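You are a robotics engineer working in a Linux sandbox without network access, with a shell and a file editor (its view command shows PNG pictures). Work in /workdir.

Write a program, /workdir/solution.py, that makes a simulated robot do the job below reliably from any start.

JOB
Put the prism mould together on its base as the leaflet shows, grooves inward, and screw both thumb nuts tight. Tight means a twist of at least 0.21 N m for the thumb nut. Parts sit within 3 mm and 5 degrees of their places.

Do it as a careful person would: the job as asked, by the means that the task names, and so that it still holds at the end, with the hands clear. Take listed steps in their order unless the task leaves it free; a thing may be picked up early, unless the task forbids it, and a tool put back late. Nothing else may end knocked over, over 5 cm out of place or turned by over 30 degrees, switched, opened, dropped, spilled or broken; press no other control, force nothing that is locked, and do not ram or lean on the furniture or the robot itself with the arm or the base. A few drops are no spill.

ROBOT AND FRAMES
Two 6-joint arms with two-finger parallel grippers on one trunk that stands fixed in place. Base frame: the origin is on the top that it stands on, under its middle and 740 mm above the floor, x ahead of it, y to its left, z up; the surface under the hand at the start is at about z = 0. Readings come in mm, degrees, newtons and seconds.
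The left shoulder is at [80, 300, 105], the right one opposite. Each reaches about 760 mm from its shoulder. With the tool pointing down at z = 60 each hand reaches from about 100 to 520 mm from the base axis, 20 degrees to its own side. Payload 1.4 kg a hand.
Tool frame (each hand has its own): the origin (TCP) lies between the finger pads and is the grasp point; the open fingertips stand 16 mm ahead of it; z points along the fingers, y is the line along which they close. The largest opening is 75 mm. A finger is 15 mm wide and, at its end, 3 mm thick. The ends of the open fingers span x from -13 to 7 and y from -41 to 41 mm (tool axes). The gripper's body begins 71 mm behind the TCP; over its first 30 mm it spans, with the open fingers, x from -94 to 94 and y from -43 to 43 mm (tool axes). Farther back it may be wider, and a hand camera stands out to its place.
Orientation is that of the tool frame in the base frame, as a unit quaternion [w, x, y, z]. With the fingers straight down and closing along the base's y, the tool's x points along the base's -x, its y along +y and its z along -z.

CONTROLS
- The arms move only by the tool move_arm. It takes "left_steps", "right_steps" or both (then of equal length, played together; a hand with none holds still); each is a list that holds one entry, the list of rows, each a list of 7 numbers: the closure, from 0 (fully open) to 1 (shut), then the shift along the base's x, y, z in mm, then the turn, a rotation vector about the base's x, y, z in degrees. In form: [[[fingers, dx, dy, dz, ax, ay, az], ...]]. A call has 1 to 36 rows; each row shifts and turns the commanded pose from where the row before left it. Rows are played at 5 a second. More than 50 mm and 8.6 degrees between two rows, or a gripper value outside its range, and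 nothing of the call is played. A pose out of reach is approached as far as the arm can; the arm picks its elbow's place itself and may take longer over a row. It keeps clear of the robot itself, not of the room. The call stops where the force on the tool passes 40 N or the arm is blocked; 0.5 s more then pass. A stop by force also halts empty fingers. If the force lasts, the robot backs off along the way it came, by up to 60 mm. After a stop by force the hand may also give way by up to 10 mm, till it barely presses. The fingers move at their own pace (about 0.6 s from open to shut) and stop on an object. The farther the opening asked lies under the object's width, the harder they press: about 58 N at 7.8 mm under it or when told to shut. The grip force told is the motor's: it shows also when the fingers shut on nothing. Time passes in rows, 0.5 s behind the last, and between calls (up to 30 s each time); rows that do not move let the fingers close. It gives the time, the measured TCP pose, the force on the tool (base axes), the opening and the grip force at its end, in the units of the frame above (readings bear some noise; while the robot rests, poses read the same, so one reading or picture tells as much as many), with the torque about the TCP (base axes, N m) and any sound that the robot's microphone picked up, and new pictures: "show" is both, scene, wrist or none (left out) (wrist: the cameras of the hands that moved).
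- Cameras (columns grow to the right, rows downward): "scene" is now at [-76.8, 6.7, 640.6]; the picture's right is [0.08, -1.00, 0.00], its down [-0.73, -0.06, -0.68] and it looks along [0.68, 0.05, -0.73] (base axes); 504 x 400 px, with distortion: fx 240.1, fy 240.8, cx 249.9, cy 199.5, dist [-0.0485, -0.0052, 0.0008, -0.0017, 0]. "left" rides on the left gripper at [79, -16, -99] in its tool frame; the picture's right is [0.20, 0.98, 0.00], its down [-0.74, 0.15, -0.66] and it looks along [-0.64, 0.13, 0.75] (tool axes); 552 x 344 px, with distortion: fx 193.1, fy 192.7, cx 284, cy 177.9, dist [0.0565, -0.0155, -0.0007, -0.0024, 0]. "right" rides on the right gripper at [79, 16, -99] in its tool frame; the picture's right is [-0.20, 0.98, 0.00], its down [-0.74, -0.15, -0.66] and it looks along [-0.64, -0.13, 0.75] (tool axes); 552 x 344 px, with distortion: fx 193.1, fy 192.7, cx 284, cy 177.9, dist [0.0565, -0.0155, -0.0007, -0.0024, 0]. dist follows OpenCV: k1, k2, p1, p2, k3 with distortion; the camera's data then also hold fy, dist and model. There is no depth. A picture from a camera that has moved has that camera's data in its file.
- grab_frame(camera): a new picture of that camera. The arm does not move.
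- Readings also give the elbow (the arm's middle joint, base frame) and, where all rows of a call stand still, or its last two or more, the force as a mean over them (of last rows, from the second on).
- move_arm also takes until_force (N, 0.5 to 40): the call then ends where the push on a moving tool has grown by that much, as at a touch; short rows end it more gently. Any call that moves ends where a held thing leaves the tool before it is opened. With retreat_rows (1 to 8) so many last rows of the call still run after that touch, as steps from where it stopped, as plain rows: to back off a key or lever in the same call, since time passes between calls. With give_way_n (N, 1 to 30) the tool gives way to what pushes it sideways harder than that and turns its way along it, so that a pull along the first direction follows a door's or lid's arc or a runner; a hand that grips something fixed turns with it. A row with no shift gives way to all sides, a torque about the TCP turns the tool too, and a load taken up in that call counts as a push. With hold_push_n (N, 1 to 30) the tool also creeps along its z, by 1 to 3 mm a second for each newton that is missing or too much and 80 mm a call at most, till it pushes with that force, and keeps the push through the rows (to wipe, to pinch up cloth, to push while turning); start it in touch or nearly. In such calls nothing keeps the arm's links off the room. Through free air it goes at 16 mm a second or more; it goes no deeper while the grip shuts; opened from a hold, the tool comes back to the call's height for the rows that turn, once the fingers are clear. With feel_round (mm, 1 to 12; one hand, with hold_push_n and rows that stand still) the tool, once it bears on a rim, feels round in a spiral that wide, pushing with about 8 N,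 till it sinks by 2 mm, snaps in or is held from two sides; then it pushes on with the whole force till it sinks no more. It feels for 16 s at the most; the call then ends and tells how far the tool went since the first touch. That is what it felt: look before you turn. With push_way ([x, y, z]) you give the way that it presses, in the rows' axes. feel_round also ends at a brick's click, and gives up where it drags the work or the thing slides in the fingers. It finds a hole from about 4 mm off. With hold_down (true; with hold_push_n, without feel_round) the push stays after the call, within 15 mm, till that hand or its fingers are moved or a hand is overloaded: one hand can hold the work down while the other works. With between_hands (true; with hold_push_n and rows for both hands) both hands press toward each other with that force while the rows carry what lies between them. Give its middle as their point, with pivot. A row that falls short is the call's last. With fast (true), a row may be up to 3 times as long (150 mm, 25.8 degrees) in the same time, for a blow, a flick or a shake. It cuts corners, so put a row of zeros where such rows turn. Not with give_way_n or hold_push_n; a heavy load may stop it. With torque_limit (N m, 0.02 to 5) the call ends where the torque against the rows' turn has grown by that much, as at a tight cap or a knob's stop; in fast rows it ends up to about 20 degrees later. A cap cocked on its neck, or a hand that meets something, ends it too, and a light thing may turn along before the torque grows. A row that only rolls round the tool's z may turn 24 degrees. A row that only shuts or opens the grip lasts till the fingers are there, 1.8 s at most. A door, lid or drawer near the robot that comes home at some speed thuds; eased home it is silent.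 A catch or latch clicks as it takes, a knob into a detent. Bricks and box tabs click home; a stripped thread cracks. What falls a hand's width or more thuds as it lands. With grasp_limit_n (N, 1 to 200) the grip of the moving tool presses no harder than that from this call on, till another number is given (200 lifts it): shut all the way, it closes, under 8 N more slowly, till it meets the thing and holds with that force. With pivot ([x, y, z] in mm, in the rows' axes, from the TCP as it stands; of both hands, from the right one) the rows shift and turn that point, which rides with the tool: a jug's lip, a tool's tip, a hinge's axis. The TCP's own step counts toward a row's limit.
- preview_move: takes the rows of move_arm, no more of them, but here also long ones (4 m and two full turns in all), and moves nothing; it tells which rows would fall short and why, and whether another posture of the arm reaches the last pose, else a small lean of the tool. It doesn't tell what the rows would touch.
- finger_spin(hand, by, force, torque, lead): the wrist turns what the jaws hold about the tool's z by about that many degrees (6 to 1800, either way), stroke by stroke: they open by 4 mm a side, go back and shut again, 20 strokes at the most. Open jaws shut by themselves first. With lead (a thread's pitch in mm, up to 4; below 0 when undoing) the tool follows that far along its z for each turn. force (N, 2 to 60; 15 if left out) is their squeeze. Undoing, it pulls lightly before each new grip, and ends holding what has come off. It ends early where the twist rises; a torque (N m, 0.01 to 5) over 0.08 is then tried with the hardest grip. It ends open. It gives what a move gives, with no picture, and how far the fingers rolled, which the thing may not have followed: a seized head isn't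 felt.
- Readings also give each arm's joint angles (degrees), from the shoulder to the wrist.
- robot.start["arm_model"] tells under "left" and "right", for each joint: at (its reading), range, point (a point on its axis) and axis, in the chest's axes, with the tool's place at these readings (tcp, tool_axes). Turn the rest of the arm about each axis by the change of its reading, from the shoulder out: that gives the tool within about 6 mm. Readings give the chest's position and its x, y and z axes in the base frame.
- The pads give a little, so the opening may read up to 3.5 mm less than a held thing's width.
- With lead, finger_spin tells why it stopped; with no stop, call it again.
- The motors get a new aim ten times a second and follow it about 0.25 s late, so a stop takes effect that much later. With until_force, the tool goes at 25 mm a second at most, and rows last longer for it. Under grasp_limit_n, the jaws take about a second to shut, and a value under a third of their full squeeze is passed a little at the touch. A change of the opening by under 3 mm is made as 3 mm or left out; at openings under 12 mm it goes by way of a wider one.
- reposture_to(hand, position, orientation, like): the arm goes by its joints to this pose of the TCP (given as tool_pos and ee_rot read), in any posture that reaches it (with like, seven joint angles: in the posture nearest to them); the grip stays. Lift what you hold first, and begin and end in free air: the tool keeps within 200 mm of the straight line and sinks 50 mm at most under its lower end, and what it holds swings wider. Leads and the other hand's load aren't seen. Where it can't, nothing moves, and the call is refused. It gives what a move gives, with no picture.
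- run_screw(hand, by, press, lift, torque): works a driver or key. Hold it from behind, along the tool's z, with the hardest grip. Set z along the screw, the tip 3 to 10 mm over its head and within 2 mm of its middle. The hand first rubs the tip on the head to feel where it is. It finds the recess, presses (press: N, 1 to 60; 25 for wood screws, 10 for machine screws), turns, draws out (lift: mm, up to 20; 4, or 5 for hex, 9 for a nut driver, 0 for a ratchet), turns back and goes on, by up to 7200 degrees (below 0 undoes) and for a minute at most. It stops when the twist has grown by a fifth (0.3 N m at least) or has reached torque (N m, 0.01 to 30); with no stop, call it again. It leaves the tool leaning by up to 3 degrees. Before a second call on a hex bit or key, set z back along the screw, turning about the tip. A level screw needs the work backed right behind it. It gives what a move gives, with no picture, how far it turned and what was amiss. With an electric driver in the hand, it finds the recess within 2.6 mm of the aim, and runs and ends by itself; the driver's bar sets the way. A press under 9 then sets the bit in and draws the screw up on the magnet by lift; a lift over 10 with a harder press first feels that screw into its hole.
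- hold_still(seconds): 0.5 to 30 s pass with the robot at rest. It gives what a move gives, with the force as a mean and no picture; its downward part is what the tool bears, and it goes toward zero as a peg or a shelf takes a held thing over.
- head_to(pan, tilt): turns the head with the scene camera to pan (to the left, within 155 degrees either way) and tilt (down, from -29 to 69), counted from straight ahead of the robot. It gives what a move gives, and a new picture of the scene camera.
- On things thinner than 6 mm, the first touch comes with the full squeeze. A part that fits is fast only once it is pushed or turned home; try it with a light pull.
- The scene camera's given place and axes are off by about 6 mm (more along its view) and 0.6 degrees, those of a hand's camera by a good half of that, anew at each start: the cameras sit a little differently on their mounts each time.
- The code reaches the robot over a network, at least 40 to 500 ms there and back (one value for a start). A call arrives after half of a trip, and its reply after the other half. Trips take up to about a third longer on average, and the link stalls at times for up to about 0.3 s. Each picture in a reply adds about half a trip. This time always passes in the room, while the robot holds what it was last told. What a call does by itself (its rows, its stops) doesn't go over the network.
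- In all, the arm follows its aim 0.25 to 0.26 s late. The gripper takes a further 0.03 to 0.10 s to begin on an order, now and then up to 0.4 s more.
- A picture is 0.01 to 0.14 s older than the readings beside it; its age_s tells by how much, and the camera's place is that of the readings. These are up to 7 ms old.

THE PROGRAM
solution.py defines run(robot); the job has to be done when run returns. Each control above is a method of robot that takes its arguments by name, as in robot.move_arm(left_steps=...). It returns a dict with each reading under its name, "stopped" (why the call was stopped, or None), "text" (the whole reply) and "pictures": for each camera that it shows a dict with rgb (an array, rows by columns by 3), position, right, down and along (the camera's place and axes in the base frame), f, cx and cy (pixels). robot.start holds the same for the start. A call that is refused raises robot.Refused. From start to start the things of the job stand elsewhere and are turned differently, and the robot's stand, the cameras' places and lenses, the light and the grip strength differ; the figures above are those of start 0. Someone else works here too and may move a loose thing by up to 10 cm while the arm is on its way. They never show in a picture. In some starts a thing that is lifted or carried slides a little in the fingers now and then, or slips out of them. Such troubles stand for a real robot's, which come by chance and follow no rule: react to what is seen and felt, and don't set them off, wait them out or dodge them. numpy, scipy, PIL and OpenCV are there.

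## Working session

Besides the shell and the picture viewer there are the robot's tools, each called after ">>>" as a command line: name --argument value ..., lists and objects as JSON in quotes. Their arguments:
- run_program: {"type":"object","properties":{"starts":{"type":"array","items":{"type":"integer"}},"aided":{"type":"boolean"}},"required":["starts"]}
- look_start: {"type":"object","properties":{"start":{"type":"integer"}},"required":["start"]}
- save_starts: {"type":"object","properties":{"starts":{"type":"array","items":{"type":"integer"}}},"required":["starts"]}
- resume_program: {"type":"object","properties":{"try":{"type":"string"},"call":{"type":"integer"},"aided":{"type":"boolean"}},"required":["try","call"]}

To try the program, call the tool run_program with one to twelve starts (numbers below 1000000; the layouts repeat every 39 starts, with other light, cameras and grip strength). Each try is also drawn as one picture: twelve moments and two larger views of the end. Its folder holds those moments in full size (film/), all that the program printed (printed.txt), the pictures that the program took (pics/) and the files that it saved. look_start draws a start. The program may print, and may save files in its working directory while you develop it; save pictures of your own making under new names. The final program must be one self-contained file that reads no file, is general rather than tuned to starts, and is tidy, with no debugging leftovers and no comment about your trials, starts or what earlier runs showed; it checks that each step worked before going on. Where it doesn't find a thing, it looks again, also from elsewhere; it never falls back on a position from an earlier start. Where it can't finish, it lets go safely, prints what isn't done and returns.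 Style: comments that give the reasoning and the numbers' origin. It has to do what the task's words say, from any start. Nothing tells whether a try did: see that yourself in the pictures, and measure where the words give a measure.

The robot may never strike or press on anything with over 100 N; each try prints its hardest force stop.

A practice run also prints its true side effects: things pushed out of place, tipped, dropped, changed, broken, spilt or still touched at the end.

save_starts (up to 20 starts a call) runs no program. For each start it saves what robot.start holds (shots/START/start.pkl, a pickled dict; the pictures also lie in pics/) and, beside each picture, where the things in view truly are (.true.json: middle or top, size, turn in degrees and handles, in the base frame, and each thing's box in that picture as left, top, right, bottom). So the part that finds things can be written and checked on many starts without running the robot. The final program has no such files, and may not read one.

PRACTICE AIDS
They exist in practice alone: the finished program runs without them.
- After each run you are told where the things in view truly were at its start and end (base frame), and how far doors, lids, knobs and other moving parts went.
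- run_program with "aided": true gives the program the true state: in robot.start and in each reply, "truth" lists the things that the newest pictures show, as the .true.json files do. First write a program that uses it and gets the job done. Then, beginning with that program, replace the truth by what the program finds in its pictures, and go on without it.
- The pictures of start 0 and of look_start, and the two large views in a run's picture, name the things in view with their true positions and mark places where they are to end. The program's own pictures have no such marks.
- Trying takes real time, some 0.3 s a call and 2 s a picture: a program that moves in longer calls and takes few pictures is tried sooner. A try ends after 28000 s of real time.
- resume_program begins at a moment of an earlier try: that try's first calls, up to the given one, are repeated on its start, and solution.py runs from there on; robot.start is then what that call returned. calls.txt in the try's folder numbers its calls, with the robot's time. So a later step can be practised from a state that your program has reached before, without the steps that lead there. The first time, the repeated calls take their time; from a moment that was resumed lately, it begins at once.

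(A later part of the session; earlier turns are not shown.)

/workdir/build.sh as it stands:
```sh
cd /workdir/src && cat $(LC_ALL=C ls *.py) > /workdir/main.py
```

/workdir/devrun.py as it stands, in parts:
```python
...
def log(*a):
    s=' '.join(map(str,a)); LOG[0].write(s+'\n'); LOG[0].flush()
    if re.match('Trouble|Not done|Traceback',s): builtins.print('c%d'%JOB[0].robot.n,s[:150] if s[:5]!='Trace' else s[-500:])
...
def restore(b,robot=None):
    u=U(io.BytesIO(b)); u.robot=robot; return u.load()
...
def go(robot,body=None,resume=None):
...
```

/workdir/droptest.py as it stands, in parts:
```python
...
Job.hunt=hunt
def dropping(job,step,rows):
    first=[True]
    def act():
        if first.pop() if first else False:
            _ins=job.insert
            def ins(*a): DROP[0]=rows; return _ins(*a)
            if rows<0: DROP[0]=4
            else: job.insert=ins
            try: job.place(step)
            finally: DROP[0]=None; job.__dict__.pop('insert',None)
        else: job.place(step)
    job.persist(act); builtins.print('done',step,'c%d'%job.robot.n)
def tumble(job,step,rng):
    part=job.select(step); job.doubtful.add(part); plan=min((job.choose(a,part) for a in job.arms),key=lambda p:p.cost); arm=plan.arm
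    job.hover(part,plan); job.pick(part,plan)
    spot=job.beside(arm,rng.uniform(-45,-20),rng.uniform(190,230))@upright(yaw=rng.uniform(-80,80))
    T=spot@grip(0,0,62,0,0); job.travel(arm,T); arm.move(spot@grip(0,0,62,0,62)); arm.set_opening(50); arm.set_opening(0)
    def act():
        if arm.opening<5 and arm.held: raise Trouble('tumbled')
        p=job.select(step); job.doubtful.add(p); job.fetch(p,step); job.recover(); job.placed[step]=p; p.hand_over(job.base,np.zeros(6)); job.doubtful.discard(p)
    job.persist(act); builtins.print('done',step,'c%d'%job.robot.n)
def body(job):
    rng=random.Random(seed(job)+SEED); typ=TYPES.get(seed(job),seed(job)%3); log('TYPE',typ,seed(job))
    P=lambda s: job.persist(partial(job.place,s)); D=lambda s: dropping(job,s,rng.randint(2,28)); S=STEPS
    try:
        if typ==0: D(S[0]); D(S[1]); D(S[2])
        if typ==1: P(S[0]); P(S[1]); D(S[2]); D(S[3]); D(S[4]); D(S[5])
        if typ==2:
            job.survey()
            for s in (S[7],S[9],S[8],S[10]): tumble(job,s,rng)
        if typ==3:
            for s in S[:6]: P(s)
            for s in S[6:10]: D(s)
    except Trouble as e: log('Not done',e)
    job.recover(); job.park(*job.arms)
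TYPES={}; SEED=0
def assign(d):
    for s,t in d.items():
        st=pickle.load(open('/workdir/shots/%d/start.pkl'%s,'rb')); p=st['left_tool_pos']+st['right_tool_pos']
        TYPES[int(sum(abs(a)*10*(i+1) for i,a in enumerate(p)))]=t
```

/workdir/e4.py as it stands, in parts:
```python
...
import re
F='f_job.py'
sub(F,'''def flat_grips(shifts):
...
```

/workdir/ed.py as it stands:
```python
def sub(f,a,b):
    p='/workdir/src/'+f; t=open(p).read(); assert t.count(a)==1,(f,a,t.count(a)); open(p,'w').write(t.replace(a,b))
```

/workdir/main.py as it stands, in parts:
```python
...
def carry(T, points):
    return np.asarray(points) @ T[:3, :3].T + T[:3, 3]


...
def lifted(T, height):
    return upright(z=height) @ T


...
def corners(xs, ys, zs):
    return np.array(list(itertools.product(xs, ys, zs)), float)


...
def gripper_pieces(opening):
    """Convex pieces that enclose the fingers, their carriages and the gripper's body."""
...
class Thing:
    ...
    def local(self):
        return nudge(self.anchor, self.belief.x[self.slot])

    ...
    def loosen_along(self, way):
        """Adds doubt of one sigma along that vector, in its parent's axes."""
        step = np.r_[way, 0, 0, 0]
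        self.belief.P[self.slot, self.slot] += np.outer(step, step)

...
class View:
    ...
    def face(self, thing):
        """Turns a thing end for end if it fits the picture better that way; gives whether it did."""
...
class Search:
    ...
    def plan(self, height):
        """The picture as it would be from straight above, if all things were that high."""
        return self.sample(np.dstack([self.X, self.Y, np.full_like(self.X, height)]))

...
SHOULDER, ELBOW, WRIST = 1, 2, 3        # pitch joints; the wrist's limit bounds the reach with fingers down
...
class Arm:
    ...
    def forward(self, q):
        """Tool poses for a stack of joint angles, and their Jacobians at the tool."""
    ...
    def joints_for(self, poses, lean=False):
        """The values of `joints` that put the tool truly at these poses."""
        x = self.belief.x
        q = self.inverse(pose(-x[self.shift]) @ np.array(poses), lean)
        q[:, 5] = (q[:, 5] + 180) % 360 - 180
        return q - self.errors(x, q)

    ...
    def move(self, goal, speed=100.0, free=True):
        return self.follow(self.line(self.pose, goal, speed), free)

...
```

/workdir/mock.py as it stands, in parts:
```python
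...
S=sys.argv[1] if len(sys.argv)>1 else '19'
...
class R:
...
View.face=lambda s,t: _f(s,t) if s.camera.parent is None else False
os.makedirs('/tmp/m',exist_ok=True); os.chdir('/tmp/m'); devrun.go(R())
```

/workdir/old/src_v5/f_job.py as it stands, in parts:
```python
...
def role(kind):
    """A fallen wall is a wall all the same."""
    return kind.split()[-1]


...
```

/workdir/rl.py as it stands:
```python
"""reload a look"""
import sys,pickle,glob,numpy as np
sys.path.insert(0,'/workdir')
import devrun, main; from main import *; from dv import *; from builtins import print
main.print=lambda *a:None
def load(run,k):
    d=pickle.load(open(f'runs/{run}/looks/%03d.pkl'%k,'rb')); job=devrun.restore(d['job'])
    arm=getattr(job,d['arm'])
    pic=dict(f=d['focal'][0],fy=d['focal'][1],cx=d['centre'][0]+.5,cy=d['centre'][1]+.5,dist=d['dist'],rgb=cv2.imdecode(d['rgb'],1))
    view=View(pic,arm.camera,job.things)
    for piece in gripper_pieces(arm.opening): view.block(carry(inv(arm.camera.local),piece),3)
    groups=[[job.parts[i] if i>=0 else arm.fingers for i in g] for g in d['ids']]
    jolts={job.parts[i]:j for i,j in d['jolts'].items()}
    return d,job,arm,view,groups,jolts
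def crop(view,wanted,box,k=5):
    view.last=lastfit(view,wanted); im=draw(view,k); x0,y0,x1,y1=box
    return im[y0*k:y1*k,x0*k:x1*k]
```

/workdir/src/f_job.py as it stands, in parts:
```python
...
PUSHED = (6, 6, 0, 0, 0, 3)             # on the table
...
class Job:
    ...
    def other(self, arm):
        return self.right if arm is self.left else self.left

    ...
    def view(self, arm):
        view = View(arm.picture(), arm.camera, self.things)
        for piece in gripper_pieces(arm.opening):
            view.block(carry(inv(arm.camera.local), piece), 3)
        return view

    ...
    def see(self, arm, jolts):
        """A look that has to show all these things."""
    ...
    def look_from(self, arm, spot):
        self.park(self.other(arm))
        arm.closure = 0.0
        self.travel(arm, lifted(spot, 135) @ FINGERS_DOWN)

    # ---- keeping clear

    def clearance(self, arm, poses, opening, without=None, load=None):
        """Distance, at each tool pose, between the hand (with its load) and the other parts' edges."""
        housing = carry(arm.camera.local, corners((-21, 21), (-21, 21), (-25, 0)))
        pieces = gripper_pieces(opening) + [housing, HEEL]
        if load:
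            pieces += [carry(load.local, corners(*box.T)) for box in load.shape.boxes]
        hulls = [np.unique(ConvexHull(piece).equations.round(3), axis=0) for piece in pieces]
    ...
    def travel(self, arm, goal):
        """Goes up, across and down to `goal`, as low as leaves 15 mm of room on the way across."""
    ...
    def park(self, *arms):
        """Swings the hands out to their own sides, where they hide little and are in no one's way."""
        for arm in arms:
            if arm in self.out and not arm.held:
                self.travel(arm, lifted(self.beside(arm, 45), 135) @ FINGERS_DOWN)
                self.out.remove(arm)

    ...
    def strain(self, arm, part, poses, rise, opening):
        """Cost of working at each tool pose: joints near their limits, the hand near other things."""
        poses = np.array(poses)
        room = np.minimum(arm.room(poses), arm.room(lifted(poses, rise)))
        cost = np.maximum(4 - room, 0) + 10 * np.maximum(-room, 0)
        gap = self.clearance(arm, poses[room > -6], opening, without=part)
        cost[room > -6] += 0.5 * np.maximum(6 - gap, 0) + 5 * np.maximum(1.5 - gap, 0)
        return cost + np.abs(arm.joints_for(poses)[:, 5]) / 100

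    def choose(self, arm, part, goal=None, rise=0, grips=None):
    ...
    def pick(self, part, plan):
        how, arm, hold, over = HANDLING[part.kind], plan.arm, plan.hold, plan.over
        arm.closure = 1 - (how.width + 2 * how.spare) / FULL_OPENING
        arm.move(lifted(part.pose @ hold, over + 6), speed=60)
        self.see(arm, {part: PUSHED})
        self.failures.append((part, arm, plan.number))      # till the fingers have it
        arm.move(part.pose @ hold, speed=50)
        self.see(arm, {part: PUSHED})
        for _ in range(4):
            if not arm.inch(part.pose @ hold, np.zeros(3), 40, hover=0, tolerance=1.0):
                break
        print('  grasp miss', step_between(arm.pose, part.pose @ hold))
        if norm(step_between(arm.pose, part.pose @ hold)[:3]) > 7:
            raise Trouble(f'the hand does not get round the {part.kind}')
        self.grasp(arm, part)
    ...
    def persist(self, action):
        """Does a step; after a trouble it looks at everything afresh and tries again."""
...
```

View /workdir/runs/026_start14/looks/048.jpg

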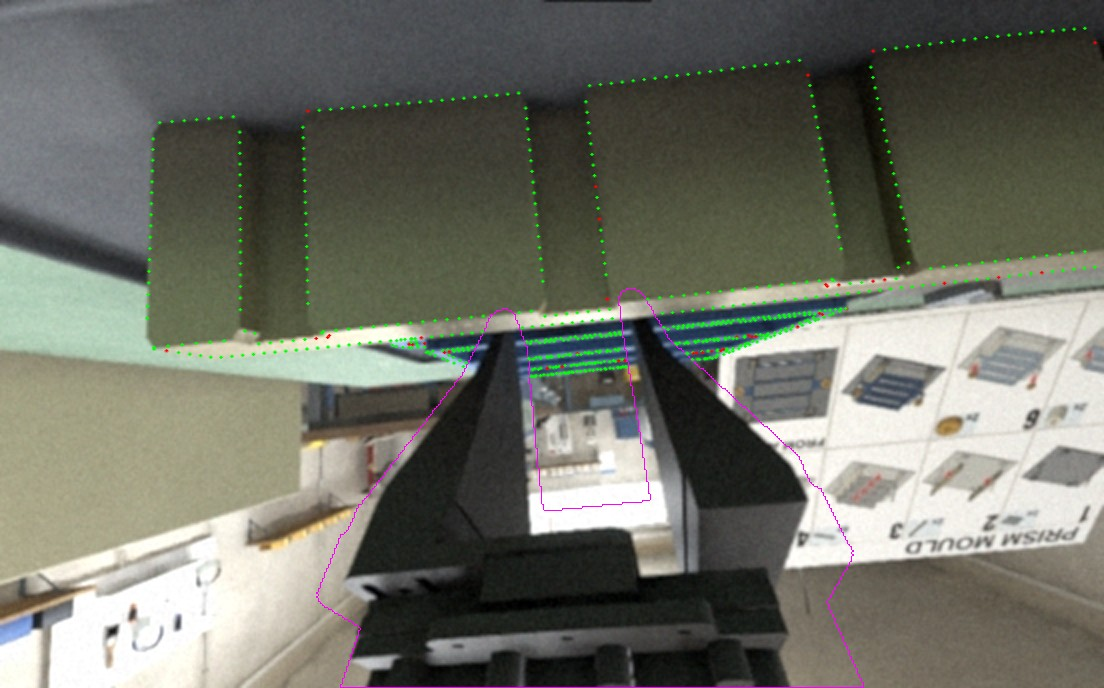

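```bash
cd /workdir; cat > t45.py <<'E'
from rl import *
d=pickle.load(open('runs/026_start18/looks/047.pkl','rb')); job=devrun.restore(d['job'])
print(job.left.points.round(0), job.left.axes.round(2)); print(HEEL); print([ (p.min(0),p.max(0)) for p in gripper_pieces(40)])
L=[('left',[-9.2,-32.4,140.4,71.8,89.8,-101.3]),('right',[28.7,-26.3,139.2,45.5,87.4,-8.7]),('right',[30.4,-26.7,139.6,46,86.9,-2.9]),('right',[59.8,-48.1,155.8,27,114.3,23.9]),('right',[55.9,-42.7,153.8,42.1,121.6,46.6]),('right',[-48.6,-85.6,154.8,72.6,42,-108.9]),('left',[72.9,-86.3,143,79,117.2,63.8])]
for n,q in L:
    arm=getattr(job,n); T=arm.forward(np.array(q))[0][0]
    housing = carry(arm.camera.local, corners((-21, 21), (-21, 21), (-25, 0)))
    P=gripper_pieces(40)+[housing,HEEL]
    print(n,q,'tcp',T[:3,3].round(0),'z',T[:3,2].round(2),'x',T[:3,0].round(2),'wrist',(T[:3,3]-165*T[:3,2]).round(0))
    hulls = [np.unique(ConvexHull(piece).equations.round(3), axis=0) for piece in P]
    for z in (0,40,80,105,130):
        loc=carry(inv(T),np.array([[*arm.points[0,:2],z]]))
        print('   ',z,[round(float((loc@h[:,:3].T+h[:,3]).max())) for h in hulls])
    loc=carry(inv(T),MAST[:,:3]); print('   mast',[round(float((loc@h[:,:3].T+h[:,3]).max(1).min())) for h in hulls])
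E
python t45.py
```

```text
[[ 60. 300.  64.]
 [ 80. 300. 105.]
 [192. 299. 344.]
 [444. 296. 354.]
 [483. 296. 279.]
 [443. 296. 244.]] [[ 0.    0.   -1.  ]
 [ 0.01  1.    0.  ]
 [ 0.01  1.    0.  ]
 [ 0.01  1.    0.  ]
 [ 1.   -0.01 -0.  ]
 [ 0.    0.01  1.  ]]
[[-94. -45. -47.]
 [-94. -45. -70.]
 [-94.  45. -47.]
 [-94.  45. -70.]
 [-60. -45. -47.]
 [-60. -45. -70.]
 [-60.  45. -47.]
 [-60.  45. -70.]]
[(array([-94., -45., -95.]), array([ -6.,  45., -70.])), (array([-70., -46., -72.]), array([  7.,  46., -61.])), (array([-29.,  20., -12.]), array([ 7. , 27.5, 16. ])), (array([-70.,  20., -62.]), array([  7.,  45., -12.])), (array([-29. , -27.5, -12. ]), array([  7., -20.,  16.])), (array([-70., -45., -62.]), array([  7., -20., -12.]))]
left [-9.2, -32.4, 140.4, 71.8, 89.8, -101.3] tcp [191. 364.  69.] z [ 0. -0. -1.] x [ 0.04  1.   -0.  ] wrist [190. 365. 234.]
    0 [138, 129, 149, 149, 113, 124, 210, 115]
    40 [98, 89, 149, 149, 106, 109, 180, 84]
    80 [83, 82, 148, 148, 100, 93, 150, 83]
    105 [83, 82, 148, 148, 96, 84, 131, 83]
    130 [83, 82, 148, 148, 91, 83, 116, 83]
   mast [277, 301, 197, 203, 179, 203, 283, 277]
right [28.7, -26.3, 139.2, 45.5, 87.4, -8.7] tcp [ 235. -203.   62.] z [ 0.3   0.22 -0.93] x [-0.73 -0.57 -0.37] wrist [ 186. -239.  215.]
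    0 [212, 199, 199, 199, 199, 199, 132, 266]
    40 [198, 185, 185, 185, 185, 185, 96, 252]
    80 [183, 170, 170, 170, 170, 170, 61, 237]
    105 [174, 161, 161, 161, 161, 161, 51, 228]
    130 [164, 151, 151, 151, 151, 151, 63, 218]
   mast [256, 255, 236, 256, 321, 321, 261, 256]
right [30.4, -26.7, 139.6, 46, 86.9, -2.9] tcp [ 226. -195.   61.] z [ 0.28  0.23 -0.93] x [-0.78 -0.51 -0.36] wrist [ 179. -233.  214.]
    0 [211, 198, 198, 198, 198, 198, 128, 265]
    40 [196, 183, 183, 183, 183, 183, 93, 250]
    80 [182, 169, 169, 169, 169, 169, 58, 236]
    105 [173, 160, 160, 160, 160, 160, 47, 227]
    130 [164, 151, 151, 151, 151, 151, 58, 218]
   mast [241, 240, 230, 243, 306, 306, 238, 241]
right [59.8, -48.1, 155.8, 27, 114.3, 23.9] tcp [ 212. -142.   71.] z [ 0.68  0.35 -0.64] x [-0.58 -0.27 -0.77] wrist [ 100. -201.  177.]
    0 [191, 178, 178, 178, 178, 178, 91, 245]
    40 [161, 148, 148, 148, 148, 148, 84, 215]
    80 [130, 117, 153, 117, 153, 117, 77, 184]
    105 [111, 109, 169, 119, 169, 119, 72, 165]
    130 [102, 125, 185, 135, 185, 135, 68, 146]
   mast [175, 174, 168, 175, 240, 240, 165, 176]
right [55.9, -42.7, 153.8, 42.1, 121.6, 46.6] tcp [ 204. -194.   46.] z [ 0.65  0.02 -0.76] x [-0.76 -0.02 -0.65] wrist [  97. -197.  171.]
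    0 [147, 134, 134, 134, 134, 134, 108, 201]
    40 [121, 108, 122, 122, 108, 108, 103, 175]
    80 [95, 82, 122, 122, 110, 82, 97, 149]
    105 [79, 69, 129, 122, 129, 79, 94, 133]
    130 [65, 88, 148, 121, 148, 98, 90, 117]
   mast [155, 154, 147, 155, 219, 219, 137, 155]
right [-48.6, -85.6, 154.8, 72.6, 42, -108.9] tcp [ 204. -319.  107.] z [ 0.83  0.18 -0.53] x [-0.02 -0.94 -0.35] wrist [  67. -348.  194.]
    0 [124, 123, 132, 124, 189, 189, 138, 124]
    40 [93, 92, 98, 93, 158, 158, 111, 93]
    80 [62, 61, 90, 62, 127, 127, 84, 62]
    105 [42, 43, 103, 53, 107, 107, 66, 46]
    130 [34, 57, 117, 67, 117, 88, 64, 59]
   mast [191, 208, 149, 177, 158, 184, 241, 191]
left [72.9, -86.3, 143, 79, 117.2, 63.8] tcp [123. 234. 121.] z [ 0.62 -0.46 -0.64] x [-0.77 -0.21 -0.6 ] wrist [ 21. 310. 226.]
    0 [114, 101, 101, 101, 127, 127, 107, 168]
    40 [90, 77, 77, 77, 107, 107, 84, 144]
    80 [66, 53, 53, 53, 88, 88, 69, 120]
    105 [51, 38, 47, 38, 76, 76, 65, 105]
    130 [36, 23, 63, 23, 64, 64, 61, 90]
   mast [165, 161, 197, 197, 174, 182, 159, 192]
```

```bash
cd /workdir; python - <<'E'
from ed import sub
sub('f_job.py',"""        self.park(self.other(arm))
        arm.closure = 0.0
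        self.travel(arm, lifted(part.pose @ plan.hold, plan.over + 35))
        if role(part.kind) in ('plate', 'wall'):      # pushed lengthwise, most of its edges would still match
            part.loosen_along(25 * part.local[:3, 0])
        self.see(arm, {part: PUSHED})
        return not (part.kind == 'plate' and self.view(arm).face(part))
""","""        self.park(self.other(arm))
        arm.closure = 0.0
        self.failures.append((part, arm, plan.number))      # till the fingers have it
        self.travel(arm, lifted(part.pose @ plan.hold, plan.over + 35))
        if role(part.kind) in ('plate', 'wall'):      # pushed lengthwise, most of its edges would still match
            part.loosen_along(25 * part.local[:3, 0])
        self.see(arm, {part: PUSHED})
        if part.kind == 'plate' and self.view(arm).face(part):
            self.failures.pop()
            return False
        return True
""")
sub('f_job.py',"""        self.failures.append((part, arm, plan.number))      # till the fingers have it
        arm.move(part.pose @ hold, speed=50)""","""        arm.move(part.pose @ hold, speed=50)""")
sub('f_job.py',"""        return cost + np.abs(arm.joints_for(poses)[:, 5]) / 100
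""","""        q = arm.joints_for(poses)       # folded by 139 degrees or more, the arm may meet its own foot
        return cost + 0.5 * np.maximum(q[:, ELBOW] - 136, 0) + np.abs(q[:, 5]) / 100
""")
E
sh build.sh
cat > t46.py <<'E'
import pickle,glob,numpy as np
for f in sorted(glob.glob('runs/024_start*/log.pkl')):
    L=pickle.load(open(f,'rb'))
    e=[(max(r['left_joint angles'][3],r['right_joint angles'][3])) for k,kw,r in L if 'left_joint angles' in r and 'grasp_limit_n' in kw]
    print(f,np.sort(e)[-4:])
E
python t46.py
python - <<'E'
import re
s=open('/workdir/droptest.py').read()
a=s.index('def dropping'); b=s.index('def tumble')
s=s[:a]+'''ARM=[None]
_insert=Job.insert
def insert(job,*a):
    DROP[0],ARM[0]=ARM[0],None
    try: return _insert(job,*a)
    finally: DROP[0]=None
Job.insert=insert
def dropping(job,step,rows):
    ARM[0]=rows; n=job.robot.n
    job.persist(partial(job.place,step)); builtins.print('done',step,'c%d-%d'%(n,job.robot.n))
'''+s[b:]
s=s.replace("""            for s in S[6:10]: D(s)""","""            for s in S[6:10]: D(s)
        if typ==4:
            for s in S[:6]: P(s)
            D(S[6])""")
open('/workdir/droptest.py','w').write(s)
E
cat > mock3.py <<'E'
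import re
src=open('mock.py').read().replace("devrun.go(R())","import droptest; droptest.TYPES[1]=0; droptest.seed=lambda j:1; devrun.go(R(),droptest.body)").replace("os.makedirs('/tmp/m'","sys.path.insert(0,'/workdir'); os.makedirs('/tmp/m'")
exec(src)
E
timeout 500 python mock3.py 19 2>&1 | tail; grep -n "FORCED\|Trouble\|Traceback\|Error" /tmp/m/dev.txt | head -20
```

```text
runs/024_start48/log.pkl [104.9 105.  105.1 146.2]
runs/024_start49/log.pkl [134.4 136.7 138.9 147.6]
runs/024_start50/log.pkl [118.8 129.1 137.7 139.2]
runs/024_start51/log.pkl [135.7 135.7 140.1 146.9]
runs/024_start52/log.pkl [123.1 131.  134.9 140.2]
runs/024_start53/log.pkl [125.8 128.9 133.8 141.3]
runs/024_start54/log.pkl [122.3 126.2 133.  139. ]
runs/024_start55/log.pkl [121.8 129.6 135.4 139.6]
runs/024_start56/log.pkl [132.1 134.7 137.9 145.9]
runs/024_start57/log.pkl [129.1 137.  137.4 139.4]
  File "/workdir/main.py", line 1008, in send
    self.find_aim(reply)
    ~~~~~~~~~~~~~^^^^^^^
  File "/workdir/main.py", line 1022, in find_aim
    reply = self.robot.reposture_to(hand=self.name, position=T[:3, 3].tolist(), orientation=[w, *xyz],
            ^^^^^^^^^^^^^^^^^^^^^^^
  File "/workdir/devrun.py", line 13, in __getattr__
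    f=getattr(s._r,k)
AttributeError: 'R' object has no attribute 'reposture_to'

43:FORCED DROP plate 6
45:Traceback (most recent call last):
85:AttributeError: 'R' object has no attribute 'reposture_to'
```

```bash
cd /workdir; cat > t46.py <<'E'
from rl import *
d=pickle.load(open('runs/026_start18/looks/047.pkl','rb')); job=devrun.restore(d['job'])
for f in sorted(glob.glob('runs/024_start*/log.pkl')):
    L=pickle.load(open(f,'rb')); out=[]
    for arm in job.arms:
        housing = carry(arm.camera.local, corners((-21, 21), (-21, 21), (-25, 0)))
        hulls = [np.unique(ConvexHull(piece).equations.round(3), axis=0) for piece in gripper_pieces(40)+[housing,HEEL]]
        Q=np.unique(np.array([r[arm.name+'_joint angles'] for k,kw,r in L if 'left_joint angles' in r])[:,JOINTS],axis=0)
        pts=np.array([[*arm.points[0,:2],z] for z in (70,100,130)])
        D=[min(float((carry(inv(T),pts)@h[:,:3].T+h[:,3]).max(1).min()) for h in hulls) for T in arm.forward(Q)[0]]
        k=np.argmin(D); out.append((round(D[k]),Q[k].round(0).tolist()))
    print(f,out)
E
python t46.py
```

```text
runs/024_start48/log.pkl [(83, [-9.0, -30.0, 141.0, 70.0, 89.0, -101.0]), (145, [-44.0, -3.0, 106.0, 78.0, 91.0, 0.0])]
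runs/024_start49/log.pkl [(80, [-8.0, -32.0, 148.0, 64.0, 90.0, -101.0]), (46, [-9.0, -6.0, 134.0, 52.0, 92.0, 1.0])]
runs/024_start50/log.pkl [(133, [9.0, -16.0, 140.0, 57.0, 88.0, -83.0]), (130, [22.0, -17.0, 126.0, 72.0, 87.0, -69.0])]
runs/024_start51/log.pkl [(69, [25.0, -15.0, 129.0, 47.0, 93.0, 8.0]), (48, [-11.0, -8.0, 136.0, 51.0, 89.0, 0.0])]
runs/024_start52/log.pkl [(107, [58.0, 10.0, 110.0, 52.0, 89.0, -31.0]), (91, [26.0, 2.0, 119.0, 53.0, 90.0, 3.0])]
runs/024_start53/log.pkl [(127, [-9.0, -21.0, 141.0, 56.0, 87.0, -101.0]), (80, [-9.0, 2.0, 126.0, 50.0, 87.0, 1.0])]
runs/024_start54/log.pkl [(119, [46.0, 12.0, 110.0, 56.0, 85.0, -37.0]), (88, [7.0, 6.0, 122.0, 54.0, 88.0, 4.0])]
runs/024_start55/log.pkl [(109, [70.0, 13.0, 114.0, 52.0, 90.0, 0.0]), (94, [-4.0, 7.0, 122.0, 55.0, 89.0, -3.0])]
runs/024_start56/log.pkl [(77, [-9.0, -31.0, 134.0, 80.0, 90.0, -98.0]), (52, [-10.0, -4.0, 133.0, 54.0, 90.0, 3.0])]
runs/024_start57/log.pkl [(133, [8.0, -19.0, 127.0, 73.0, 88.0, -83.0]), (77, [-6.0, 3.0, 125.0, 51.0, 89.0, 4.0])]
```

```bash
cd /workdir; python - <<'E'
from ed import sub
sub('f_job.py',"""        q = arm.joints_for(poses)       # folded by 139 degrees or more, the arm may meet its own foot
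        return cost + 0.5 * np.maximum(q[:, ELBOW] - 136, 0) + np.abs(q[:, 5]) / 100
""","""        return cost + np.abs(arm.joints_for(poses)[:, 5]) / 100
""")
E
sh build.sh
cat > solution.py <<'E'
import sys; sys.path.insert(0,'/workdir')
import devrun, droptest
droptest.assign({20:0,23:0,25:0,27:0,29:1,31:1,32:1,33:3,34:3,36:3})
def run(robot): devrun.go(robot,droptest.body)
E
```

```text
(no output)
```

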